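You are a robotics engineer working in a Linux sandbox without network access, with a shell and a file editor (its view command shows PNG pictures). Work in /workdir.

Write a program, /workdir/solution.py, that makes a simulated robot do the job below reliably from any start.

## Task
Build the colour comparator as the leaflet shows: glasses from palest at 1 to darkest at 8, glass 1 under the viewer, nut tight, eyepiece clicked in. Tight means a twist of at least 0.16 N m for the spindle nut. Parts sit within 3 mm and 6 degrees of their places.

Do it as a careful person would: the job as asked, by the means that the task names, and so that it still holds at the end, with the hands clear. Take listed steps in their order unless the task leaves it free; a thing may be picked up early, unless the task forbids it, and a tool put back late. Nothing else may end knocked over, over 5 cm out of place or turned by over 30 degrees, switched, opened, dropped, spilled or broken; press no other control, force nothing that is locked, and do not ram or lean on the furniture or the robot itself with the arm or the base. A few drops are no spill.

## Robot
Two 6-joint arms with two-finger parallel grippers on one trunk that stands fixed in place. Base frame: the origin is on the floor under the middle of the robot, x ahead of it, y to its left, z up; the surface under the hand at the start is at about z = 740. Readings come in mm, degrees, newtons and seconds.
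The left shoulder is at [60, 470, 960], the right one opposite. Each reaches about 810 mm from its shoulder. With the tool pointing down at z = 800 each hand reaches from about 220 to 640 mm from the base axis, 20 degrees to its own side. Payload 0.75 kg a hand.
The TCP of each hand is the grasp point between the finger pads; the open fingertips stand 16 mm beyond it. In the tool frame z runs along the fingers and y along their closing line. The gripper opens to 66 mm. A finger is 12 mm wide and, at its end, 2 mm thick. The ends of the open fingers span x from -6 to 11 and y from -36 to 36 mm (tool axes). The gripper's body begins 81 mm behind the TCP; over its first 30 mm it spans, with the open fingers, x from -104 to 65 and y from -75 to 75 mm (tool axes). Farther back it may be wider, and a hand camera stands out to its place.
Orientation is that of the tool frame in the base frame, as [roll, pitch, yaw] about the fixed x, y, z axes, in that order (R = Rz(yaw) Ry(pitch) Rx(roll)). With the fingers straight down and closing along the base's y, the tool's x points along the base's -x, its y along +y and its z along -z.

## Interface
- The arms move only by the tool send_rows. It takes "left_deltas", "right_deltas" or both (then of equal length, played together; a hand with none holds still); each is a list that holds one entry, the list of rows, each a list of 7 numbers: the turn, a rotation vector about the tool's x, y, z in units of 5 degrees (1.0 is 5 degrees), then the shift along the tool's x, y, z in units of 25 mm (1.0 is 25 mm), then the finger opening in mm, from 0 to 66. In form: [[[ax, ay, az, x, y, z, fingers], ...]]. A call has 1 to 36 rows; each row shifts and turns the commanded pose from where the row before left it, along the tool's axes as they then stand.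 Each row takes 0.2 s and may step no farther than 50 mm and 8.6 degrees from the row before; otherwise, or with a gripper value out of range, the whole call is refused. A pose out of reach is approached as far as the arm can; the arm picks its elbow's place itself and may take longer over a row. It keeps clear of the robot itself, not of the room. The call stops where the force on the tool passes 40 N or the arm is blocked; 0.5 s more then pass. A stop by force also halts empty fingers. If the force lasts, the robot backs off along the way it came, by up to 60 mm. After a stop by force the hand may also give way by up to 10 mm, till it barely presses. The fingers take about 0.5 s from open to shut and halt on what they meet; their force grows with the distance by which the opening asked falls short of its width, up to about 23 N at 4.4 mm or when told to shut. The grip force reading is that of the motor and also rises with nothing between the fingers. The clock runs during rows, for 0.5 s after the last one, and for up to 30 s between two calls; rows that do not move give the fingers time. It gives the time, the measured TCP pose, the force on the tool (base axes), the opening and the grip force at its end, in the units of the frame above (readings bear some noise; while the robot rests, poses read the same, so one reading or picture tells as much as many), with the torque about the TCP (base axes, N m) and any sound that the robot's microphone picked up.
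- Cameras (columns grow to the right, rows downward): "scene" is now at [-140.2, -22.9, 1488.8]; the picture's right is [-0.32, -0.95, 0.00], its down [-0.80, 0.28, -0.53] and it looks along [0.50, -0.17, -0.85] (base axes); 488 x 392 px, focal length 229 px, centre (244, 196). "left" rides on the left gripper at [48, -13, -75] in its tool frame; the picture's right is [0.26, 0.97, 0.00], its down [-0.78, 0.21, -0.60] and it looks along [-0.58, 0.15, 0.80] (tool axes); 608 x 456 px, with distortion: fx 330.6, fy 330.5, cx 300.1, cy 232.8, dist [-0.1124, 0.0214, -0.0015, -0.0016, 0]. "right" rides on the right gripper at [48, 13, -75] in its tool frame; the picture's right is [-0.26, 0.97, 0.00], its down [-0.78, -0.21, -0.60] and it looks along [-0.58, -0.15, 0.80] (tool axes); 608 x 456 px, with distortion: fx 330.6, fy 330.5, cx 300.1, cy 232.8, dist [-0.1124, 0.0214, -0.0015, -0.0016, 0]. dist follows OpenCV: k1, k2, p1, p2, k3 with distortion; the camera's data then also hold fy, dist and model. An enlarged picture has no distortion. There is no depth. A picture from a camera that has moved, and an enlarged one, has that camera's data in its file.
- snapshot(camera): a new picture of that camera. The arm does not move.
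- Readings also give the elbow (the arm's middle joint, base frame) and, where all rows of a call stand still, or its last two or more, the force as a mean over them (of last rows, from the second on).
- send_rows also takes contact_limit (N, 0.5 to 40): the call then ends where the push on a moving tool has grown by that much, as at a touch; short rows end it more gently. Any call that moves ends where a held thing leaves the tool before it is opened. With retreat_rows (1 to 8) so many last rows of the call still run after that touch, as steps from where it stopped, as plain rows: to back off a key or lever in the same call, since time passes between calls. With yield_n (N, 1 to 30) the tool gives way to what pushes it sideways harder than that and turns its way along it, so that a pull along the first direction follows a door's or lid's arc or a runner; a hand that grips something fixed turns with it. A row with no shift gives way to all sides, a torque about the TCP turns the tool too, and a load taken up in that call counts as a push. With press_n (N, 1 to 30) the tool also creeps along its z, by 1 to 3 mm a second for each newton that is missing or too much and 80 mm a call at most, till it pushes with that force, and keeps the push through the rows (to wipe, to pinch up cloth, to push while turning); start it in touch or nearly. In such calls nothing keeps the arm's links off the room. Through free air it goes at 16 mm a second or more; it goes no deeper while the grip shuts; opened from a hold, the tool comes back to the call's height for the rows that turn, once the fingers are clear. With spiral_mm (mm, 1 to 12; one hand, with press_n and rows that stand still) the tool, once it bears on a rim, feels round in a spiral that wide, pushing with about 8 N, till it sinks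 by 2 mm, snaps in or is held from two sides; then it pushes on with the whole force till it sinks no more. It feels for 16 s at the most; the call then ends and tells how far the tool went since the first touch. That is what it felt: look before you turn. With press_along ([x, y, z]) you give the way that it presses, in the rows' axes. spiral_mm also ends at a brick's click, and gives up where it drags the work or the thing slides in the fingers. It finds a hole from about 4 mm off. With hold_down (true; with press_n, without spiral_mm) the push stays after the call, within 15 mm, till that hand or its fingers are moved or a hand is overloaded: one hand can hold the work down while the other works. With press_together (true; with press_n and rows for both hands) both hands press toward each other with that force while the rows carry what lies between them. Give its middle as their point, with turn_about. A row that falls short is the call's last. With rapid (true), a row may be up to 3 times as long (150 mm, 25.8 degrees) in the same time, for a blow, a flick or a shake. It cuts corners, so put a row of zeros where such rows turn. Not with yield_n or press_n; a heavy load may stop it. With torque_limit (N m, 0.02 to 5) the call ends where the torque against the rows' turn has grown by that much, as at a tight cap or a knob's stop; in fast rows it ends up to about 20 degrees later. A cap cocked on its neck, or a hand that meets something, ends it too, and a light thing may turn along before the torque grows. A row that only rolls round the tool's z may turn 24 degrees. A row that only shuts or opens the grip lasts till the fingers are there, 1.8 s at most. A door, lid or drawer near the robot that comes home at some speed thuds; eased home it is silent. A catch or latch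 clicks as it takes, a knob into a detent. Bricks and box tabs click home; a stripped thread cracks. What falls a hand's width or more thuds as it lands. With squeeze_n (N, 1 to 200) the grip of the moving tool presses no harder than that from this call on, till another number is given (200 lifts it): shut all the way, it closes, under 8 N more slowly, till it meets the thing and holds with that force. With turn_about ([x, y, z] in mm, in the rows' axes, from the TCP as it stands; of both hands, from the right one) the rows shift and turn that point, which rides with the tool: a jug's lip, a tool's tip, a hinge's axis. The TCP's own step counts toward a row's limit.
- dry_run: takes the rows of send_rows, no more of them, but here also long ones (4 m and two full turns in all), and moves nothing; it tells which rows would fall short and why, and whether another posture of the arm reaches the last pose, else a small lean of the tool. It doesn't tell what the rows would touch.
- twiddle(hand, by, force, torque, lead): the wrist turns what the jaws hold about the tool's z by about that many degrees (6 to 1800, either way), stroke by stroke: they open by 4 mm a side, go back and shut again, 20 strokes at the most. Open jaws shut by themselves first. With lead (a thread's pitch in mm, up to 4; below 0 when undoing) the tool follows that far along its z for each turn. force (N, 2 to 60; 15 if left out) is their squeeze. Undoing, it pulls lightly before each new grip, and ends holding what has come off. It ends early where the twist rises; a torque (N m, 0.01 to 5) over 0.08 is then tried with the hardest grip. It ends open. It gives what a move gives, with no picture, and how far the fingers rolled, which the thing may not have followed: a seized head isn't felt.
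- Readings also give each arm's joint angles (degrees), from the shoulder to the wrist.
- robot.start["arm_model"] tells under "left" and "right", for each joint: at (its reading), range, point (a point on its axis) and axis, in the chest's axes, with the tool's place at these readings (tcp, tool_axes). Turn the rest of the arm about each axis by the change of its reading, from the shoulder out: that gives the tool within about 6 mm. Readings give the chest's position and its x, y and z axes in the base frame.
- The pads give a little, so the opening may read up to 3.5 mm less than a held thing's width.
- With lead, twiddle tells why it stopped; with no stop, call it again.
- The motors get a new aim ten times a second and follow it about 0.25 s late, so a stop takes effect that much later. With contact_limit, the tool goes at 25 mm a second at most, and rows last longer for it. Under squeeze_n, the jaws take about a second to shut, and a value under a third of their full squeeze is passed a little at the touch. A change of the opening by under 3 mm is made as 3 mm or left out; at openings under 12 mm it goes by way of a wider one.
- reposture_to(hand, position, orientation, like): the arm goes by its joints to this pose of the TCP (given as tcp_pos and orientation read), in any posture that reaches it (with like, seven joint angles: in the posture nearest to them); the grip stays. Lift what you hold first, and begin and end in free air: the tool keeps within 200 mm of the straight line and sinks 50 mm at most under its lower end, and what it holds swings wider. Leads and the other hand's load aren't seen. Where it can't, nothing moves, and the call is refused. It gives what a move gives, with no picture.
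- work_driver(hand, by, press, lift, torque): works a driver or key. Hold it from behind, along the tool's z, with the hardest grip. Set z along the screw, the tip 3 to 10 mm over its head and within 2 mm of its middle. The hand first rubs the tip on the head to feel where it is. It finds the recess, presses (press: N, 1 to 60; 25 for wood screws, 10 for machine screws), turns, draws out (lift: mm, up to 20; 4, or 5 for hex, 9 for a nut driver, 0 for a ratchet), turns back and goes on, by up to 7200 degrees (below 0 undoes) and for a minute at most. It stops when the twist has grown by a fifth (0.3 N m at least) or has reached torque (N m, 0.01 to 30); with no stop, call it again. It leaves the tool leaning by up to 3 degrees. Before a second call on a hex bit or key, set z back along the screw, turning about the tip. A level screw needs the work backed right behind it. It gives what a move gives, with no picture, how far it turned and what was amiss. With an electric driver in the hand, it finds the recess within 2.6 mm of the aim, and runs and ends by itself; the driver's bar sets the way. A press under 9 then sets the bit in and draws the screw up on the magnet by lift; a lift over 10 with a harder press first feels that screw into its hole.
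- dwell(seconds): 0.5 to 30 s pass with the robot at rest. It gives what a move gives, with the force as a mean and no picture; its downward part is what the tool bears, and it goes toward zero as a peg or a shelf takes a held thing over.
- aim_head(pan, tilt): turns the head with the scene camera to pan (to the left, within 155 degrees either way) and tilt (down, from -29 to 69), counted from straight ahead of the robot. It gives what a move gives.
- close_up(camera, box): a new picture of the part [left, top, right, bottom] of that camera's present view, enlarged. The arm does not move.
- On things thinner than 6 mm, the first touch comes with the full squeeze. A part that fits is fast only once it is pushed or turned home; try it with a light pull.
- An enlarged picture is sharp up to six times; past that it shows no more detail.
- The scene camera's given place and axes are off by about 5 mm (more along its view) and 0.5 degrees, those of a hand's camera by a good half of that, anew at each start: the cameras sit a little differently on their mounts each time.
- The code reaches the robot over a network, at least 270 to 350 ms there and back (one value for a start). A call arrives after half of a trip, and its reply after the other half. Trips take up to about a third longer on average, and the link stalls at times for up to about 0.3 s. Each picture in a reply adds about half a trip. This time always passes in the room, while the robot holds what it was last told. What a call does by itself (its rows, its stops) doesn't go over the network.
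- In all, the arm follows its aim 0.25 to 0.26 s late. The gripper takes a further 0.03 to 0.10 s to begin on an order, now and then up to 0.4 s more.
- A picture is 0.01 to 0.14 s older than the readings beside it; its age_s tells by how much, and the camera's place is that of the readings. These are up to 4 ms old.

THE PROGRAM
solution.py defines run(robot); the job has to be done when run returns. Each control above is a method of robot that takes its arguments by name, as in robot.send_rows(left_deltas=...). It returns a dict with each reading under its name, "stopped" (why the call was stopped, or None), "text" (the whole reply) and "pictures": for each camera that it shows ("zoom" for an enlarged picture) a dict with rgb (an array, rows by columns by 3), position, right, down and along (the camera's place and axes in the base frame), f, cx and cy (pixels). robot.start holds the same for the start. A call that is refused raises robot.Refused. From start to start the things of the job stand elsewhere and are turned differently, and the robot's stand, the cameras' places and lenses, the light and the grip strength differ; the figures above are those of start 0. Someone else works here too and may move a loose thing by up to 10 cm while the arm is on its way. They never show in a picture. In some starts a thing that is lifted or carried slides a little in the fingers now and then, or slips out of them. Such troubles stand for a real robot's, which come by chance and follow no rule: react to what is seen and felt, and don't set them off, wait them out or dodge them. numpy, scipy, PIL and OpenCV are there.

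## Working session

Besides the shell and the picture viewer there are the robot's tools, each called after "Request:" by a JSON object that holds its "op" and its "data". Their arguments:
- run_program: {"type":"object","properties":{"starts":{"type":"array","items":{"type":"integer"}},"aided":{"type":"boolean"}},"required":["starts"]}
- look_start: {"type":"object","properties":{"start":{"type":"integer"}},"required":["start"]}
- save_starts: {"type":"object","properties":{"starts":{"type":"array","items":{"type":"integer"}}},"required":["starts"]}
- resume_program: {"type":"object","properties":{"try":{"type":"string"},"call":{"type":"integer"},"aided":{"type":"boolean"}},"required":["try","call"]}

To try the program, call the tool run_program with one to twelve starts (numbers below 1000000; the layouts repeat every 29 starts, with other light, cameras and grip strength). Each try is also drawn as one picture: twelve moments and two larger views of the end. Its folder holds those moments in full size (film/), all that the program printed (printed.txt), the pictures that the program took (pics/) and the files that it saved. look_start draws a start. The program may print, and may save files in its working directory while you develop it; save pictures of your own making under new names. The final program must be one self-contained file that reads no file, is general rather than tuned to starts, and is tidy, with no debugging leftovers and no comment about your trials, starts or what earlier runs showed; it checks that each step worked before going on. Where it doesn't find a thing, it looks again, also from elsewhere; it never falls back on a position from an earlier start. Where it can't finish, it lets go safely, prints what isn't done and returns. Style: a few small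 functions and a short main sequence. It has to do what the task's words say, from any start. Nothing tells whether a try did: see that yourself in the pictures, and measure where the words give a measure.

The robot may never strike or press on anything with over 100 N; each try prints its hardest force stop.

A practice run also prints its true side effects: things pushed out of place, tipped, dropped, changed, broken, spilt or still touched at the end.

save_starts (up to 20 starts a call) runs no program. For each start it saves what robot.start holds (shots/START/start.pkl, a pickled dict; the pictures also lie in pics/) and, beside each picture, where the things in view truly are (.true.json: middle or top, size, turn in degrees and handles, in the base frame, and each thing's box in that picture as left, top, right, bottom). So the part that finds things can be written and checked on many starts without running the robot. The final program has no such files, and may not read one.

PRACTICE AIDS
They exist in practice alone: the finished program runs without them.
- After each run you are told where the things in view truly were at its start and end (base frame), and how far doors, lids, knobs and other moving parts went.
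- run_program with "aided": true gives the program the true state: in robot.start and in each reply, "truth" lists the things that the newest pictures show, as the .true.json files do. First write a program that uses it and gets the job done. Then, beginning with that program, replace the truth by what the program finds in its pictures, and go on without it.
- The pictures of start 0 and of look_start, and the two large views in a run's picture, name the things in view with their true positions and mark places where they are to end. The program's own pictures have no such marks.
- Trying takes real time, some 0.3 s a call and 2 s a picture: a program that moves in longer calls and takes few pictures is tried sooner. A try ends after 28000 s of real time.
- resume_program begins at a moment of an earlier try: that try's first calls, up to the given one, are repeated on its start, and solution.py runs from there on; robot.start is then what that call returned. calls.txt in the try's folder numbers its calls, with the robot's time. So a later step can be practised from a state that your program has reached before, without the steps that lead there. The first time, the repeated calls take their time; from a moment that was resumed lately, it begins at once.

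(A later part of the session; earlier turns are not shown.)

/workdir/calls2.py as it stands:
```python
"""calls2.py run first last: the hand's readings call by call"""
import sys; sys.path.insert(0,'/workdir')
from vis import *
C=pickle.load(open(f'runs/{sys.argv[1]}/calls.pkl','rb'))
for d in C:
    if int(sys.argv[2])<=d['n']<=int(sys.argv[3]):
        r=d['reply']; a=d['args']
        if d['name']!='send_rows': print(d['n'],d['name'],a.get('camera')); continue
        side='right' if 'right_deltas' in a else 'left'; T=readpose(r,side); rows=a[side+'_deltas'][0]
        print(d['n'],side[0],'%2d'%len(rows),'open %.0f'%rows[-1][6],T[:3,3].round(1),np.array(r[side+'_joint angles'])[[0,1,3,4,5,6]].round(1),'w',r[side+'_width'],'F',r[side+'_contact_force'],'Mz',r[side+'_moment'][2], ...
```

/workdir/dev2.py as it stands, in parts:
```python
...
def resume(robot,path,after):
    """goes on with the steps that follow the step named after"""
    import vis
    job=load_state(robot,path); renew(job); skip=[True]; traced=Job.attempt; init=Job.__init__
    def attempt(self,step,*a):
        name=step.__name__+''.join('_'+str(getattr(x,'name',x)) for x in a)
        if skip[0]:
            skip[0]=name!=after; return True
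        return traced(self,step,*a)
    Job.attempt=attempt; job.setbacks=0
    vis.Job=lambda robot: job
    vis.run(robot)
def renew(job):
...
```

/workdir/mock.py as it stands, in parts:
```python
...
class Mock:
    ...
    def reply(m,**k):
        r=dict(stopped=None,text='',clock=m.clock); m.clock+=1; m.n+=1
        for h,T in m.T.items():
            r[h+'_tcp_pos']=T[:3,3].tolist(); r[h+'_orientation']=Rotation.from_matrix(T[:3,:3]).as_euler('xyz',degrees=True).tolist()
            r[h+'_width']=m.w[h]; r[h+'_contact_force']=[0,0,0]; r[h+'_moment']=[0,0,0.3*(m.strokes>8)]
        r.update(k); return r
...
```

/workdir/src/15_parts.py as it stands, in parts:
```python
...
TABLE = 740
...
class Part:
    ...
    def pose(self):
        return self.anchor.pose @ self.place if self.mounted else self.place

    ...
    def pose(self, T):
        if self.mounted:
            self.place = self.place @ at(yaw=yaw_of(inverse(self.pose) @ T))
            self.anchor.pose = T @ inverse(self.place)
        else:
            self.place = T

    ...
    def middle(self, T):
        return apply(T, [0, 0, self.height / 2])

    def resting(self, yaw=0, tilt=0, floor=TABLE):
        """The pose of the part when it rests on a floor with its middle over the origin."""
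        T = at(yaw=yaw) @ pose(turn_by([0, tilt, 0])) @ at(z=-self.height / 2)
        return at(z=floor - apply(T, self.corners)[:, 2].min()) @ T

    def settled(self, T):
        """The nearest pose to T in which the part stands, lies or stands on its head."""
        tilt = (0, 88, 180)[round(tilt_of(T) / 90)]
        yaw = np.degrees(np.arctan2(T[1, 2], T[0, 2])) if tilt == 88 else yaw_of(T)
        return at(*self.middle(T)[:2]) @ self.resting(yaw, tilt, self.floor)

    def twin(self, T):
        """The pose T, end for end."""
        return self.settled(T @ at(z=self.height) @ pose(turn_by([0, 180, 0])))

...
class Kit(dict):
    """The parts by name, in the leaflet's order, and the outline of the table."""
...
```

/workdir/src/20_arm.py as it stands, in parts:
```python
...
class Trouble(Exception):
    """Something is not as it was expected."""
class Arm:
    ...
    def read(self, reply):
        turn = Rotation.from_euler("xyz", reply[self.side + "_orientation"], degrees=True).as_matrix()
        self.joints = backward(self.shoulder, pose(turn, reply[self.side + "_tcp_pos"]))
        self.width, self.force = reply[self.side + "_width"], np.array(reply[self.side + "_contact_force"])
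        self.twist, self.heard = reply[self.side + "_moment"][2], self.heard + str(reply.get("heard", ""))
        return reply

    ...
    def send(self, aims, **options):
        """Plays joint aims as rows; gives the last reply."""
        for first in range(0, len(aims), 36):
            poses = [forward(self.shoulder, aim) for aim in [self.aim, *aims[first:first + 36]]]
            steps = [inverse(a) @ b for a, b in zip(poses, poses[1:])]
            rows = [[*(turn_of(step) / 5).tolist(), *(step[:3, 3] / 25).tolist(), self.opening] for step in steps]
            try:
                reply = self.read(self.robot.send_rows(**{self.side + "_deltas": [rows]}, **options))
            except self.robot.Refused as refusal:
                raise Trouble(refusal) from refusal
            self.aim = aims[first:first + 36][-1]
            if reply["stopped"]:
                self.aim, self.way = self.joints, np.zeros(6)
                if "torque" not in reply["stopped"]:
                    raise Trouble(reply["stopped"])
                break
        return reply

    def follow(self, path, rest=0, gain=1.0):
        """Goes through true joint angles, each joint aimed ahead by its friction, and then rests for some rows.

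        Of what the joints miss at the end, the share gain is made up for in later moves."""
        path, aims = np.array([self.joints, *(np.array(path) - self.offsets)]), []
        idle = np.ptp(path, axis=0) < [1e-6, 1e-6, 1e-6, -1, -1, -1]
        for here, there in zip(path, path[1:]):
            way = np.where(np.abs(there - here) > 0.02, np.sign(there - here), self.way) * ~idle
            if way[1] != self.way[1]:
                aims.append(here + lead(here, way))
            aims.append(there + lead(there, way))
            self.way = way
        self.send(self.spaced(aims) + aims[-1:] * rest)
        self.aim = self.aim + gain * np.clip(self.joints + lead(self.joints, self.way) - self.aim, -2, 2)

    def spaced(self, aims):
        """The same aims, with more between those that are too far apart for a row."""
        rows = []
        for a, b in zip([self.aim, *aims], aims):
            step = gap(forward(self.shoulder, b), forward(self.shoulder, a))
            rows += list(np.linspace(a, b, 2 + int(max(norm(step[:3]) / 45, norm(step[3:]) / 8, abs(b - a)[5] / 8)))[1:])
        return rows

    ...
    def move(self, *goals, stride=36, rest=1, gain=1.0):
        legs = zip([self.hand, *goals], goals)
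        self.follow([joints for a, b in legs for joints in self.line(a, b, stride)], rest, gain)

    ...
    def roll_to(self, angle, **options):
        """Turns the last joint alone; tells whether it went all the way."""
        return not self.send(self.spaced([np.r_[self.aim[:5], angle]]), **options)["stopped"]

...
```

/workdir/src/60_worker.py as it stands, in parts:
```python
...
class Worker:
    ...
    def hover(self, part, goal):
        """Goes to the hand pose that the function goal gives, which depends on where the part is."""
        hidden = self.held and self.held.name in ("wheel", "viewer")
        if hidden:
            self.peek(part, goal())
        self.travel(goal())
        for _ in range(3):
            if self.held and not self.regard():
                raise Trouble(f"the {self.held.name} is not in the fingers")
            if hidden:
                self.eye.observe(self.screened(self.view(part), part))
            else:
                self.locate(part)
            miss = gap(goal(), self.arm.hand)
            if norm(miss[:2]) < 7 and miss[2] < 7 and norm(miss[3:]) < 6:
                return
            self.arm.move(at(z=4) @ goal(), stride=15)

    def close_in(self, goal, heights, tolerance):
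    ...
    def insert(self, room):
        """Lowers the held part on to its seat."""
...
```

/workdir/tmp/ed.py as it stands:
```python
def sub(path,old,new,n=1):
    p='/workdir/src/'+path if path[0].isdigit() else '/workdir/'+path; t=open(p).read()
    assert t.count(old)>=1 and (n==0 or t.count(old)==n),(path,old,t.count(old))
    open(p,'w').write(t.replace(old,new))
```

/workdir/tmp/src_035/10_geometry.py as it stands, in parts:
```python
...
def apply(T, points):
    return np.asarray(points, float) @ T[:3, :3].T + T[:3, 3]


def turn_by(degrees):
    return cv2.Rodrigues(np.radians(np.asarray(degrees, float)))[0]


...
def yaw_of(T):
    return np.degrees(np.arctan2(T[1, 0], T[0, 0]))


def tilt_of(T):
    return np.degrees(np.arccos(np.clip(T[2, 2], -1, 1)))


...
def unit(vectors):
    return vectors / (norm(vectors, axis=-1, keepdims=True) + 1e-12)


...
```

```bash
cd /workdir; grep -v '^       ' runs/036_start14/out.txt | cut -c1-170 | head -70; python calls2.py 036_start14 640 665 | cut -c1-200
```

```text
STEP mount_nut clock 1023.4 call 616 real 0 cpu 1
   find base 740 0.47
   find viewer 740 0.85
   find cell 740 0.7
   find shield 740 0.76
   find eyepiece 740 0.74
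   find nut 740 0
   find nut 807.2111217038035 0.62
  route nut right (0, 0) cost 0.0 + 0.6 None
  fit001 nut      share 0.78 n 79 inn [ 4.   0.8 -0.8  0.   0.3 -0. ] sd [5.  5.  1.5 1.  1.  3. ] 0.1s
  fit002 nut      share 0.65 n 93 inn [ 4.1  0.9 -2.6  0.9 -0.4 -0. ] sd [5.  5.  1.5 1.  1.  3. ] 0.1s
TROUBLE the nut lies the other way round
   find base 740 0.48
   find viewer 740 0.86
   find cell 740 0.7
   find shield 740 0.75
   find eyepiece 740 0.74
   find nut 740 0
   find nut 807.2111217038035 0.6
  route nut right (138, 0) cost 2.0 + 19.3 (array([ 399., -250.,  754.]), 88)
  fit003 nut      share 0.59 n 91 inn [ 3.7 -1.1 -1.6  0.1  0.3 -0. ] sd [5.  5.  1.5 1.  1.  3. ] 0.1s
  fit004 nut      share 0.92 n 77 inn [ 4.2  0.1 -2.9  0.3 -0.1  0. ] sd [5.  5.  1.5 1.  1.  3. ] 0.1s
  fit005 nut      share 0.90 n 77 inn [ 4.2  0.1 -3.1  0.2 -0.1 -0.1] sd [4.4 4.4 2.2 0.9 0.9 3.1] 0.1s
  fit006 nut      share 0.64 n 74 inn [ 0.4  1.  -1.2  0.3 -0.3 -0. ] sd [5.  5.  1.5 1.  1.  3. ] 0.1s
  fit007 nut      share 0.89 n 67 inn [ 0.9  0.8 -0.1  0.   0.   0. ] sd [5.  5.  1.5 1.  1.  3. ] 0.1s
  fit008 nut      share 0.88 n 66 inn [ 1.   0.9 -0.5  0.5 -0.1  0. ] sd [4.4 4.3 3.1 1.  1.  3.1] 0.1s
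  fit009 nut      share 0.79 n 73 inn [-1.  -0.6 -4.5 -0.   0.1  0. ] sd [5.  5.  1.5 1.  1.  3. ] 0.1s
  fit010 nut      share 0.87 n 79 inn [-1.  -0.6 -1.   0.3 -0.   0. ] sd [5.  5.  1.5 1.  1.  3. ] 0.1s
  fit011 nut      share 0.87 n 79 inn [-0.9 -0.6 -1.1  0.2  0.2 -0. ] sd [5.  5.1 3.9 1.1 1.  3.1] 0.1s
     lower 17.5 [ 16.23  18.03  29.23  18.04 -29.82   8.43] [-12.9  -8.3   0.6]
     lower 17.5 [ 20.86  16.29   6.18  20.54 -29.25  12.88] [-3.5 -1.5  2.6]
     lower 17.5 [  6.59   1.46   1.72  20.48 -23.16  16.97] [-3.4 -1.8  3.4]
TROUBLE the right hand does not settle over its place
TROUBLE row 1 steps farther than a row can; nothing moved
TROUBLE row 1 steps farther than a row can; nothing moved
TROUBLE row 1 steps farther than a row can; nothing moved
TROUBLE row 1 steps farther than a row can; nothing moved
TROUBLE row 1 steps farther than a row can; nothing moved
TROUBLE row 1 steps farther than a row can; nothing moved
   truth nut [489.0, -146.0, 814.0] yaw -140.0 tilt 178 [806.0, 822.0]
Traceback (most recent call last):
  File "/workdir/dev2.py", line 42, in run
    try: f(rec)
  File "solution.py", line 6, in run
    dev2.hook(robot,6); dev2.resume_later(robot,'/workdir/runs/035_start14/state_mount_cover.pkl','mount_cover',616)
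  File "/workdir/dev2.py", line 118, in resume_later
    resume(robot,path,after)
    ~~~~~~^^^^^^^^^^^^^^^^^^
  File "/workdir/dev2.py", line 84, in resume
    vis.run(robot)
    ~~~~~~~^^^^^^^
  File "/workdir/src/70_job.py", line 289, in run
    while steps and job.attempt(*steps[0][1:]):
  File "/workdir/dev2.py", line 81, in attempt
    return traced(self,step,*a)
  File "/workdir/dev2.py", line 70, in traced
    g=self.glance; save_state(robot,self,name)
  File "/workdir/dev2.py", line 24, in save_state
    with open(f'state_{name}.pkl','wb') as f: _P(f).dump((rec.n,obj))
_pickle.PicklingError: Can't pickle <class 'vis.Job'>: it's not the same object as vis.Job

640 close_up scene
641 close_up scene
642 close_up scene
643 close_up scene
644 r 33 open 39 [ 483.1 -155.3  854.8] [ 45.8  27.2 103.8 -62.7  28.3 -96.9] w 38.6 F [-9.0, -7.0, 3.1] Mz -0.14   
645 close_up right
646 r 33 open 39 [ 446.2 -179.7  852.4] [ 32.5  68.4  23.   13.2 125.3  17.2] w 38.6 F [-10.6, -6.1, 0.3] Mz -0.07   
647 close_up right
648 r 33 open 39 [ 488.7 -150.1  866.9] [ 44.6  25.6 105.  -67.1  23.6 -94.5] w 38.6 F [7.7, 8.6, -4.9] Mz -0.23   
649 close_up right
650 r 33 open 39 [ 461.4 -167.7  851.4] [ 35.3  70.5  15.7   5.  123.8   6.8] w 38.6 F [-2.9, -2.7, -0.7] Mz 0.01   
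651 r  6 open 39 [ 515.7 -128.9  868.7] [ 33.2  64.5  20.2  10.5 103.    8.6] w 38.6 F [-12.9, -8.3, 0.6] Mz 0.08   
652 r 11 open 39 [ 499.6 -148.5  843.9] [ 33.3  70.5  13.8   8.6 112.2   2.6] w 38.6 F [2.2, 1.4, 0.0] Mz 0.06   
653 r  3 open 39 [ 522.  -129.5  845.9] [ 32.7  70.5  12.5  11.  104.8   3.5] w 38.6 F [-3.5, -1.5, 2.6] Mz -0.01   
654 r  9 open 39 [ 494.4 -162.1  848.8] [ 32.4  70.2  14.4   8.6 115.7  -2.4] w 38.6 F [-7.0, -2.9, 1.7] Mz 0.0   
655 r  3 open 39 [ 507.8 -144.4  841.9] [ 32.1  71.3  12.5  11.5 110.3  -0.8] w 38.6 F [-3.4, -1.8, 3.4] Mz 0.08   
656 r 10 open 39 [ 472.8 -191.8  834. ] [ 31.9  72.   16.9   6.2 123.3  -8.1] w 38.6 F [11.0, 6.6, -3.4] Mz 0.01   
```

```bash
cd /workdir && cat > tmp/e.py <<'EOF'
exec(open('/workdir/tmp/ed.py').read())
sub('15_parts.py','''    def resting(self, yaw=0, tilt=0, floor=TABLE):
        """The pose of the part when it rests on a floor with its middle over the origin."""
        T = at(yaw=yaw) @ pose(turn_by([0, tilt, 0])) @ at(z=-self.height / 2)
        return at(z=floor - apply(T, self.corners)[:, 2].min()) @ T

    def settled(self, T):
        """The nearest pose to T in which the part stands, lies or stands on its head."""
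        tilt = (0, 88, 180)[round(tilt_of(T) / 90)]
        yaw = np.degrees(np.arctan2(T[1, 2], T[0, 2])) if tilt == 88 else yaw_of(T)
        return at(*self.middle(T)[:2]) @ self.resting(yaw, tilt, self.floor)
''','''    def grounded(self, turn, floor):
        """The pose of the part, so turned, when it rests on a floor with its middle over the origin."""
        T = pose(turn) @ at(z=-self.height / 2)
        return at(z=floor - apply(T, self.corners)[:, 2].min()) @ T

    def resting(self, yaw=0, tilt=0, floor=TABLE):
        return self.grounded(turn_by([0, 0, yaw]) @ turn_by([0, tilt, 0]), floor)

    def settled(self, T):
        """The nearest pose to T in which the part stands, lies or stands on its head."""
        tipped = (0, 88, 180)[round(tilt_of(T) / 90)] - tilt_of(T)
        turn = turn_by(tipped * unit(np.cross([0, 0, 1], T[:3, 2]))) @ T[:3, :3]
        return at(*self.middle(T)[:2]) @ self.grounded(turn, self.floor)
''')
f='20_arm.py'
sub(f,'''        """Plays joint aims as rows; gives the last reply."""
''','''        """Plays joint aims as rows; gives the last reply."""
        aims = self.spaced(aims)
''')
sub(f,'self.send(self.spaced(aims) + aims[-1:] * rest)','self.send(aims + aims[-1:] * rest)')
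sub(f,'self.send(self.spaced([np.r_[self.aim[:5], angle]]), **options)','self.send([np.r_[self.aim[:5], angle]], **options)')
sub('60_worker.py','''            self.arm.move(at(z=4) @ goal(), stride=15)
''','''            if norm(miss[:3]) > 45 or norm(miss[3:]) > 20:
                raise Trouble(f"the {part.name} stands otherwise than was thought")
            self.arm.move(at(z=4) @ goal(), stride=15)
''')
sub('dev2.py','''    vis.Job=lambda robot: job
''','''    Job.__new__=lambda cls,*a: job; Job.__init__=lambda self,robot: None
''')
EOF
python tmp/e.py; cat > tmp/a.py <<'EOF'
import sys; sys.path.insert(0,'/workdir')
from vis import *
P=Kit(); n=P['nut']
for T in (at(400,3,750,30), at(400,3,750,30)@pose(turn_by([0,178,0])), at(400,3,750,30)@pose(turn_by([0,180,0])),at(400,3,750,30)@pose(turn_by([3,80,0]))@at(yaw=170), at(400,3,750,30)@pose(turn_by([3,2,0]))):
    S=n.settled(T); print(gap(S,T),tilt_of(S),gap(n.settled(S),S),tilt_of(n.twin(S)),n.middle(n.twin(S)))
EOF
python - < tmp/a.py; timeout 300 python mock.py 10
```

```text
[  0.   0. -10.   0.   0.   0.] 0.0 [0. 0. 0. 0. 0. 0.] 180.0 [400.    3.  747.5]
[ 0.23  0.13  5.   -1.    1.73 -0.  ] 180.0 [0. 0. 0. 0. 0. 0.] 0.0 [400.23   3.13 747.5 ]
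[0. 0. 5. 0. 0. 0.] 180.0 [0. 0. 0. 0. 0. 0.] 0.0 [400.    3.  747.5]
[-0.1  -0.05  3.56 -3.71  7.02 -0.  ] 87.99999999999193 [-0. -0.  0. -0.  0. -0.] 88.000000000004 [406.53   6.45 753.82]
[  0.42  -0.21 -10.    -1.6   -3.23   0.  ] 0.0 [0. 0. 0. 0. 0. 0.] 180.0 [400.42   2.79 747.5 ]
The colour comparator is built.
10 calls 772 clock 1439 cpu 30
```

Request:
{"op": "resume_program", "data": {"try": "035_start14", "call": 616, "aided": true}}

```text
start 14: the program ran to its end; ended at 1617 s after 316 calls; force stops 0; side effects: none; picture: runs/037_start14/film.png
truly, at the start (base frame, mm): comparator base middle [502.0, -99.0, 792.0], turned 171.0 degrees; daylight filter middle [325.0, -295.0, 746.0], turned -60.0 degrees; colour wheel middle [526.0, 102.0, 750.0], turned -88.0 degrees; white glass standard middle [617.0, 159.0, 747.0], turned 15.0 degrees; cream glass standard middle [565.0, 206.0, 747.0], turned -15.0 degrees; yellow glass standard middle [464.0, 197.0, 747.0], turned -98.0 degrees; gold glass standard middle [370.0, 70.0, 747.0], turned 103.0 degrees; orange glass standard middle [452.0, 299.0, 747.0], turned -99.0 degrees; red glass standard middle [301.0, 84.0, 747.0], turned 14.0 degrees; brown glass standard middle [398.0, 159.0, 747.0], turned -4.0 degrees; wheel cover middle [468.0, -309.0, 748.0], turned -151.0 degrees; sample cell middle [329.0, -21.0, 777.0], turned -40.0 degrees; light shield middle [334.0, -437.0, 775.0], turned 51.0 degrees; prism viewer middle [437.0, -531.0, 753.0], turned 24.0 degrees; spindle nut middle [339.0, -212.0, 748.0], turned -26.0 degrees; eyepiece middle [590.0, -340.0, 754.0], turned 40.0 degrees
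truly, at the end (base frame, mm): comparator base middle [475.0, -121.0, 792.0], turned 160.0 degrees; colour wheel middle [512.0, -135.0, 795.0], turned 159.0 degrees; wheel cover middle [512.0, -135.0, 812.0], turned 107.0 degrees; sample cell middle [329.0, -21.0, 777.0], turned -40.0 degrees; light shield middle [334.0, -437.0, 775.0], turned 51.0 degrees; prism viewer middle [437.0, -531.0, 753.0], turned 24.0 degrees; spindle nut middle [432.0, -271.0, 754.0], turned -135.0 degrees; eyepiece middle [590.0, -340.0, 754.0], turned 40.0 degrees
Trouble: the nut lies the other way round.
Trouble: stopped in row 7 (right hand): the held thing left the tool; the commanded pose is now the measured one.
Trouble: the nut does not sit right.
Trouble: the nut does not sit right.
Trouble: the nut has not taken the thread.
Trouble: the nut lies the other way round.
Trouble: the nut lies the other way round.
EXCEPTION     ~~~~^^^^^^^^^^^^
  File "/workdir/dev2.py", line 64, in once
    if self.setbacks>max_setbacks and step.__name__!='withdraw': raise Watchdog('too many setbacks')
                                                                 ^^^^^^^^^^^^^^^^^^^^^^^^^^^^^^^^^^^
dev2.Watchdog: too many setbacks
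```

```bash
cd /workdir && ls runs/037_start14 | head -50 && wc runs/037_start14/out.txt && cat runs/037_start14/out.txt | cut -c1-220 | head -220
```

```text
calls.pkl
calls.txt
film
film.png
fit001.jpg
fit001.pkl
fit002.jpg
fit002.pkl
fit003.jpg
fit003.pkl
fit004.jpg
fit004.pkl
fit005.jpg
fit005.pkl
fit006.jpg
fit006.pkl
fit007.jpg
fit007.pkl
fit008.jpg
fit008.pkl
fit009.jpg
fit009.pkl
fit010.jpg
fit010.pkl
fit011.jpg
fit011.pkl
fit012.jpg
fit012.pkl
fit013.jpg
fit013.pkl
fit014.jpg
fit014.pkl
fit015.jpg
fit015.pkl
fit016.jpg
fit016.pkl
fit017.jpg
fit017.pkl
fit018.jpg
fit018.pkl
fit019.jpg
fit019.pkl
fit020.jpg
fit020.pkl
fit021.jpg
fit021.pkl
fit022.jpg
fit022.pkl
fit023.jpg
fit023.pkl
  476  5393 30227 runs/037_start14/out.txt
STEP mount_nut clock 1023.4 call 616 real 0 cpu 0
       base 0.51 0.40 0.57 [ 430.22 -102.97  740.  ] 1 -19
       base 0.47 0.30 0.57 [ 432.82 -103.88  740.01] 0 161
       base 0.50 0.36 0.57 [ 458.88 -112.73  739.97] 0 161
       base 0.47 0.33 0.57 [ 458.13 -112.47  739.99] 0 -19
       base 0.38 0.29 0.21 [457.37 -70.97 739.99] 0 -109
       base 0.34 0.27 0.21 [456.74 -70.66 740.  ] 0 71
   find base 740 0.48
       viewer 0.88 0.89 0.75 [ 443.61 -534.51  739.99] 0 24
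       viewer 0.76 0.61 0.75 [ 443.66 -534.55  740.  ] 0 -156
       viewer 0.88 0.89 0.75 [ 443.6  -534.51  739.99] 0 24
       viewer 0.76 0.61 0.75 [ 443.66 -534.55  740.  ] 0 -156
       viewer 0.60 0.55 0.70 [ 431.35 -539.83  739.99] 0 -156
       viewer 0.53 0.38 0.70 [ 435.38 -538.11  740.  ] 0 24
   find viewer 740 0.85
       cell 0.74 0.76 0.43 [331.51 -23.52 740.01] 0 0
       cell 0.75 0.76 0.43 [331.5  -23.53 740.01] 0 0
       cell 0.40 0.49 0.44 [301.97 -25.8  756.29] 88 0
       cell 0.34 0.20 0.44 [374.27 -26.16 756.29] 88 180
       cell 0.36 0.42 0.44 [304.4   -8.8  756.29] 88 -14
       cell 0.30 0.12 0.44 [375.92 -27.28 756.29] 88 166
   find cell 740 0.69
       shield 0.62 0.93 0.65 [ 337.96 -439.02  739.98] 0 0
       shield 0.62 0.93 0.65 [ 339.4  -440.39  739.98] 0 0
       shield 0.27 0.19 0.56 [ 544.17 -327.02  740.  ] 0 0
   find shield 740 0.75
       eyepiece 0.40 0.31 0.76 [ 577.62 -336.39  739.4 ] 0 0
       eyepiece 0.49 0.24 0.76 [ 579.25 -339.61  739.4 ] 0 0
       eyepiece 0.43 0.30 0.24 [ 577.27 -336.63  739.4 ] 0 0
       eyepiece 0.90 0.58 0.76 [ 611.7  -329.94  753.84] 88 -140
       eyepiece 0.51 0.38 0.76 [ 579.12 -357.9   753.84] 88 42
       eyepiece 0.89 0.58 0.76 [ 611.75 -330.03  753.84] 88 -140
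       eyepiece 0.46 0.37 0.76 [ 577.   -356.17  753.84] 88 36
       eyepiece 0.49 0.26 0.26 [ 593.6  -361.57  753.85] 88 120
       eyepiece 0.49 0.13 0.26 [ 573.54 -327.58  753.85] 88 -60
   find eyepiece 740 0.74
   find nut 740 0
       nut 0.67 0.69 0.34 [ 488.56 -147.26  807.21] 0 0
       nut 0.66 0.69 0.34 [ 488.52 -147.25  807.21] 0 0
       nut 0.59 0.46 0.35 [ 503.44 -151.24  820.87] 88 165
       nut 0.47 0.35 0.35 [ 488.36 -148.54  820.87] 88 -17
       nut 0.53 0.40 0.35 [ 504.82 -156.55  820.87] 88 148
       nut 0.55 0.37 0.35 [ 489.97 -147.12  820.87] 88 -33
   find nut 807.2111217038035 0.61
  route nut right (0, 0) cost 0.0 + 0.6 None
  fit001 nut      share 0.78 n 79 inn [ 4.   0.6 -0.8  0.   0.3 -0. ] sd [5.  5.  1.5 1.  1.  3. ] 0.1s
  fit002 nut      share 0.69 n 94 inn [ 4.   0.7 -2.7  0.5 -0.1  0. ] sd [5.  5.  1.5 1.  1.  3. ] 0.1s
TROUBLE the nut lies the other way round
       base 0.51 0.39 0.58 [ 430.65 -103.1   739.99] 1 -19
       base 0.43 0.30 0.58 [ 433.61 -104.14  740.  ] 0 161
       base 0.52 0.35 0.58 [ 459.04 -112.7   739.97] 0 161
       base 0.52 0.32 0.58 [ 458.61 -112.62  739.98] 1 -19
       base 0.37 0.29 0.22 [457.71 -70.99 740.  ] 0 -109
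       base 0.38 0.27 0.22 [457.46 -70.9  739.99] 1 71
   find base 740 0.48
       viewer 0.88 0.89 0.75 [ 443.61 -534.5   740.  ] 0 24
       viewer 0.75 0.61 0.75 [ 443.65 -534.53  740.  ] 0 -156
       viewer 0.88 0.89 0.75 [ 443.61 -534.51  740.  ] 0 24
       viewer 0.75 0.61 0.75 [ 443.64 -534.53  740.  ] 0 -156
       viewer 0.62 0.54 0.69 [ 431.33 -539.83  740.  ] 0 -156
       viewer 0.54 0.37 0.69 [ 435.19 -538.24  740.  ] 0 24
   find viewer 740 0.86
       cell 0.77 0.76 0.44 [331.54 -23.55 740.01] 0 0
       cell 0.77 0.76 0.44 [331.55 -23.55 740.01] 0 0
       cell 0.42 0.49 0.44 [301.91 -26.19 756.29] 88 1
       cell 0.36 0.19 0.44 [376.82 -25.28 756.29] 88 -179
       cell 0.41 0.49 0.44 [302.   -26.27 756.29] 88 1
       cell 0.34 0.19 0.44 [376.81 -25.29 756.29] 88 -179
   find cell 740 0.7
       shield 0.61 0.93 0.65 [ 337.96 -439.    739.98] 0 0
       shield 0.62 0.93 0.65 [ 339.42 -440.39  739.99] 0 0
       shield 0.29 0.21 0.56 [ 544.8  -326.79  740.  ] 0 0
   find shield 740 0.75
       eyepiece 0.44 0.31 0.76 [ 577.08 -336.14  739.4 ] 0 0
       eyepiece 0.51 0.26 0.76 [ 578.66 -339.03  739.4 ] 0 0
       eyepiece 0.41 0.31 0.23 [ 577.07 -336.36  739.4 ] 0 0
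       eyepiece 0.88 0.57 0.76 [ 611.61 -329.77  753.84] 88 -139
       eyepiece 0.50 0.38 0.76 [ 579.59 -358.43  753.85] 88 43
       eyepiece 0.88 0.58 0.76 [ 611.66 -329.86  753.84] 88 -140
       eyepiece 0.45 0.33 0.76 [ 576.14 -355.14  753.84] 88 33
       eyepiece 0.36 0.25 0.26 [ 595.44 -361.81  753.84] 88 120
       eyepiece 0.40 0.11 0.26 [ 572.42 -328.41  753.84] 88 -56
   find eyepiece 740 0.73
   find nut 740 0
       nut 0.67 0.70 0.34 [ 488.56 -147.26  807.21] 0 0
       nut 0.67 0.70 0.34 [ 488.54 -147.26  807.21] 0 0
       nut 0.58 0.46 0.35 [ 503.2  -151.36  820.87] 88 165
       nut 0.42 0.36 0.35 [ 488.11 -148.52  820.87] 88 -21
       nut 0.60 0.41 0.35 [ 504.73 -156.41  820.87] 88 148
       nut 0.59 0.39 0.35 [ 489.82 -147.18  820.87] 88 -35
   find nut 807.2111217038035 0.62
  route nut right (138, 0) cost 2.0 + 19.3 (array([ 399., -250.,  754.]), 88)
  fit003 nut      share 0.59 n 91 inn [ 3.7 -1.2 -1.1  0.2  0.5 -0. ] sd [5.  5.  1.5 1.  1.  3. ] 0.1s
  fit004 nut      share 0.94 n 77 inn [ 4.2  0.1 -2.5  0.2 -0.1  0. ] sd [5.  5.  1.5 1.  1.  3. ] 0.1s
  fit005 nut      share 0.95 n 77 inn [ 4.2  0.1 -2.7  0.1 -0.1 -0. ] sd [4.4 4.4 2.2 0.9 0.9 3.1] 0.1s
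     lower 27.5 [-1.66  0.34  1.26  0.29 -0.01  0.44] [-1.8 -0.6  3.4]
     lower 17.5 [ 0.   -0.05  0.79  0.13 -0.29  0.22] [-2.8 -2.9  4.5]
     lower 8 [ 0.3   0.69  0.7   0.11 -0.24  0.31] [-3.9 -2.9  4.4]
     lower 3 [-0.23  0.57 -0.22  0.17  0.11  0.24] [-5.3 -4.   3.1]
     lower 0.3 [0.36 0.66 0.88 0.24 0.13 0.3 ] [-2.6 -0.9  4.2]
  fit006 nut      share 0.97 n 79 inn [ 0.5  1.3  1.1 -1.1 -0.1 -0.4] sd [0.8 0.9 1.1 1.4 1.3 1.1] 0.0s
     lower 12 [ 0.68  1.13  0.16 -0.07  0.61  0.16] [-12.5  -2.7   4.2]
     lower 5 [0.72 0.8  0.35 0.07 0.25 0.3 ] [-2.9 -0.9  3.4]
     lower 1.5 [ 0.03 -0.2  -0.17 -0.17  0.38  0.31] [-2.6 -0.8  3.8]
     lower 0 [ 0.03 -0.29  0.83 -0.21  0.43  0.38] [-11.3  -3.2   8.3]
  route nut right (-48, 0) cost 1.9 + 9.6 (array([ 394., -245.,  740.]), 0)
  fit007 nut      share 0.72 n 101 inn [-3.  -0.9 -0.8  0.1  0.1  1.4] sd [5.  5.  1.5 1.  1.  3. ] 0.1s
  fit008 nut      share 0.87 n 95 inn [ 0.1 -3.8 -1.  -1.3 -1.3  0.4] sd [5.  5.  1.5 1.  1.  3. ] 0.0s
  fit009 nut      share 0.85 n 95 inn [ 0.1 -3.8 -1.  -1.3 -1.2  0.5] sd [4.2 4.4 1.4 0.9 0.9 3.1] 0.0s
     lower 27.5 [ 0.88  1.51  1.15 -0.04 -0.07 -0.16] [1.9 2.7 3.3]
     lower 17.5 [-0.37 -0.49 -0.36 -0.44  0.17 -0.17] [-2.5 -3.   4.9]
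     lower 8 [ 0.19  0.32  0.18  0.11 -0.25 -0.33] [-1.7 -2.7  3.3]
     lower 3 [ 0.16 -1.1  -0.54 -0.41 -0.07  0.12] [-3.5 -5.3  5.4]
     lower 0.3 [ 0.36  0.23  0.6   0.02 -0.09  0.13] [-2.4 -3.3  4.2]
   [673] send_rows STOPPED: stopped in row 7 (right hand): the held thing left the tool; the commanded pose is now the measured one
TROUBLE stopped in row 7 (right hand): the held thing left the tool; the commanded pose is now the measured one
       base 0.52 0.37 0.58 [ 431.1  -103.26  739.99] 1 -19
       base 0.46 0.29 0.58 [ 432.5  -103.75  740.01] 0 161
       base 0.49 0.34 0.58 [ 458.99 -112.72  739.98] 0 161
       base 0.44 0.33 0.58 [ 458.04 -112.4   739.98] 0 -19
       base 0.35 0.28 0.22 [456.83 -70.78 739.99] 0 -109
       base 0.37 0.28 0.22 [456.79 -70.67 739.99] 0 71
   find base 740 0.47
       viewer 0.88 0.89 0.75 [ 443.6  -534.51  739.99] 0 24
       viewer 0.75 0.61 0.75 [ 443.66 -534.53  740.  ] 0 -156
       viewer 0.87 0.89 0.75 [ 443.6  -534.51  739.99] 0 24
       viewer 0.76 0.61 0.75 [ 443.65 -534.53  740.  ] 0 -156
       viewer 0.60 0.55 0.69 [ 431.52 -539.73  739.99] 0 -156
       viewer 0.52 0.36 0.69 [ 434.71 -538.43  740.  ] 0 24
   find viewer 740 0.85
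       cell 0.73 0.76 0.44 [331.63 -23.52 740.01] 0 0
       cell 0.73 0.76 0.44 [331.62 -23.52 740.01] 0 0
       cell 0.42 0.49 0.45 [301.9  -25.88 756.29] 88 1
       cell 0.35 0.19 0.45 [376.67 -25.15 756.29] 88 -179
       cell 0.38 0.42 0.45 [304.06  -9.68 756.29] 88 -14
       cell 0.32 0.12 0.45 [376.67 -27.13 756.29] 88 167
   find cell 740 0.68
       shield 0.64 0.93 0.64 [ 339.4  -440.38  739.99] 0 0
       shield 0.61 0.93 0.64 [ 337.97 -439.02  739.98] 0 0
       shield 0.25 0.18 0.56 [ 546.51 -328.42  740.  ] 0 0
   find shield 740 0.75
       eyepiece 0.49 0.30 0.76 [ 575.48 -335.21  739.4 ] 0 0
       eyepiece 0.49 0.27 0.76 [ 577.91 -338.42  739.4 ] 0 0
       eyepiece 0.48 0.30 0.23 [ 575.45 -335.23  739.4 ] 0 0
       eyepiece 0.90 0.58 0.76 [ 611.66 -329.83  753.84] 88 -139
       eyepiece 0.49 0.33 0.76 [ 581.53 -357.83  753.85] 88 45
       eyepiece 0.88 0.58 0.76 [ 611.7  -329.92  753.84] 88 -140
       eyepiece 0.48 0.37 0.76 [ 578.37 -357.68  753.84] 88 38
       eyepiece 0.46 0.22 0.20 [ 592.18 -361.3   753.85] 88 118
       eyepiece 0.41 0.17 0.20 [ 572.3  -325.31  753.85] 88 -54
   find eyepiece 740 0.74
       nut 0.81 0.82 0.37 [ 416.06 -293.04  739.99] 0 0
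       nut 0.77 0.81 0.37 [ 416.07 -293.01  739.99] 0 0
   find nut 740 0.73
  route nut right (0, 0) cost 1.5 + 2.1 None
  fit010 nut      share 0.82 n 99 inn [ 3.4  1.  -0.5  0.2 -0.   0. ] sd [5.  5.  1.5 1.  1.  3. ] 0.0s
  fit011 nut      share 0.77 n 93 inn [ 3.4  1.1 -4.2 -0.   0.1  0. ] sd [5.  5.  1.5 1.  1.  3. ] 0.0s
  fit012 nut      share 0.77 n 93 inn [ 3.4  1.  -4.2 -0.1  0.2  0. ] sd [4.4 4.2 1.7 0.9 0.9 3.1] 0.0s
     lower 27.5 [-0.6   1.48 -0.24  0.69 -0.02  0.16] [-0.9  0.4  4.3]
     lower 17.5 [-1.27 -0.68 -0.38 -0.04  0.33  0.16] [-3.6 -2.4  4. ]
     lower 8 [-1.08 -0.51 -0.14  0.09  0.3  -0.06] [-4.7 -2.1  3.4]
     lower 3 [ 1.07  0.56  0.44  0.33 -0.25 -0.17] [ 0.1 -0.8  5. ]
     lower 0.3 [-0.5   0.27 -1.19  0.19  0.13  0.03] [-5.8 -3.2  3.4]
  fit013 nut      share 0.78 n 77 inn [ 1.  -0.2 -1.3  0.1  0.1 -0.3] sd [1.2 0.5 1.  0.7 1.5 1.5] 0.1s
  fit014 nut      share 0.84 n 77 inn [ 1.2 -0.3 -1.5  0.1 -0.2 -0.8] sd [4.  0.9 4.  1.8 7.9 3. ] 0.1s
  fit015 base     share 1.00 n 42 inn [ 1.5  1.6  3.3  0.3 -0.3  0.1] sd [4.6 4.5 2.4 0.5 0.5 3. ] 0.3s
     lower 12 [ 0.1   0.5   0.38  0.41 -0.22 -0.52] [-1.2 -1.   2.9]
     lower 8 [ 0.91  0.69 -0.5   0.53 -0.3  -0.03] [-9.7 -6.3  0.5]
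     lower 5 [-0.09 -0.3  -0.94  0.11  0.1   0.07] [-13.  -11.   -0.4]
     lower 2.5 [ 0.31  0.2  -0.33  0.14  0.01  0.07] [-2.4 -1.7  2.3]
     lower 0.5 [0.32 0.5  0.17 0.2  0.13 0.07] [-6.2 -4.1  1.8]
  pressed [ 515.81 -131.83  844.48] [-7.7 -6.   6.5]
  rolled [ 516.83 -130.43  839.51] [3.3 3.2 2.2] 0.07
  pulled [ 0.11  0.31  3.29 -0.08  0.11  0.11] [ 1.6  1.  -6.8]
  fit016 base     share 0.80 n 178 inn [ 0.7  0.3 -0.1 -0.1 -0.   0.1] sd [4.4 4.3 1.4 0.4 0.4 3. ] 0.4s
  fit017 nut      share 0.53 n 93 inn [-0.1  0.2 -8.5  0.1  0.1  0. ] sd [1.5 1.5 3.  2.5 2.5 3. ] 0.4s
  seat nut [ 0.13 -0.19 -8.46] tilt 0.2 yaw -180.0
  fit018 base     share 0.79 n 241 inn [-1.5 -1.7 -0.9  0.2 -0.   0. ] sd [5.6 5.  4.8 0.5 0.6 3. ] 0.5s
  fit019 nut      share 0.73 n 96 inn [ -1.1  -0.9 -10.6   1.2  -0.2  -0. ] sd [1.5 1.5 3.  2.5 2.5 3. ] 0.4s
  seat nut [  0.79   1.22 -10.56] tilt 1.2 yaw 180.0
  fit020 base     share 0.86 n 190 inn [ 1.   1.4 -0.3  0.4 -0.4 -0.3] sd [4.5 4.3 1.8 0.4 0.4 3. ] 0.3s
  fit021 nut      share 0.81 n 96 inn [ -1.   -0.7 -10.1   0.4  -0.2   0. ] sd [1.5 1.5 3.  2.5 2.5 3. ] 0.4s
  seat nut [  0.69   1.03 -10.1 ] tilt 0.4 yaw -180.0
  fit022 base     share 0.90 n 221 inn [-0.1 -0.7 -0.6  0.4 -0.4  0.1] sd [4.4 4.4 1.6 0.4 0.4 3. ] 0.4s
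  fit023 nut      share 0.74 n 96 inn [ -0.9  -0.6 -10.5   0.8  -0.8   0. ] sd [1.5 1.5 3.  2.5 2.5 3. ] 0.4s
  seat nut [  0.65   0.94 -10.45] tilt 1.1 yaw 180.0
TROUBLE the nut does not sit right
       base 0.49 0.38 0.58 [ 430.03 -102.95  739.99] 1 -19
       base 0.41 0.23 0.58 [ 428.39 -102.48  740.  ] 0 161
       base 0.52 0.34 0.58 [ 459.2  -112.8   739.99] 0 161
       base 0.50 0.33 0.58 [ 459.4  -112.9   739.99] 0 -19
       base 0.34 0.27 0.22 [456.82 -70.83 739.98] 0 -109
       base 0.37 0.27 0.22 [456.5  -70.69 739.98] 0 71
   find base 740 0.47
       viewer 0.88 0.89 0.74 [ 443.6  -534.51  739.99] 0 24
       viewer 0.77 0.61 0.74 [ 443.65 -534.54  740.  ] 0 -156
       viewer 0.88 0.89 0.74 [ 443.6  -534.51  739.99] 0 24
       viewer 0.77 0.61 0.74 [ 443.65 -534.55  740.  ] 0 -156
       viewer 0.62 0.54 0.69 [ 431.6  -539.71  739.99] 0 -156
       viewer 0.52 0.33 0.69 [ 434.13 -538.71  740.  ] 0 24
   find viewer 740 0.85
       cell 0.74 0.76 0.44 [331.58 -23.53 740.01] 0 0
       cell 0.75 0.76 0.44 [331.57 -23.53 740.01] 0 0
       cell 0.46 0.49 0.44 [302.03 -25.89 756.29] 88 0
       cell 0.41 0.20 0.44 [376.03 -25.   756.3 ] 88 -179
       cell 0.36 0.43 0.44 [303.38 -11.35 756.29] 88 -12
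       cell 0.33 0.12 0.44 [376.18 -27.41 756.29] 88 165
   find cell 740 0.69
       shield 0.61 0.93 0.65 [ 337.96 -439.03  739.98] 0 0
       shield 0.62 0.93 0.65 [ 339.41 -440.38  739.98] 0 0
       shield 0.31 0.22 0.56 [ 543.73 -324.87  740.  ] 0 0
   find shield 740 0.75
       eyepiece 0.37 0.30 0.76 [ 577.11 -335.98  739.4 ] 0 0
       eyepiece 0.51 0.25 0.76 [ 578.77 -338.95  739.4 ] 0 0
       eyepiece 0.43 0.30 0.23 [ 573.18 -333.18  739.4 ] 0 0
       eyepiece 0.88 0.59 0.75 [ 611.64 -329.77  753.84] 88 -139
       eyepiece 0.51 0.38 0.75 [ 579.18 -358.14  753.84] 88 42
       eyepiece 0.86 0.59 0.75 [ 611.68 -329.88  753.84] 88 -140
       eyepiece 0.44 0.31 0.75 [ 575.18 -354.51  753.84] 88 30
       eyepiece 0.42 0.30 0.26 [ 604.61 -323.78  753.85] 88 -136
```

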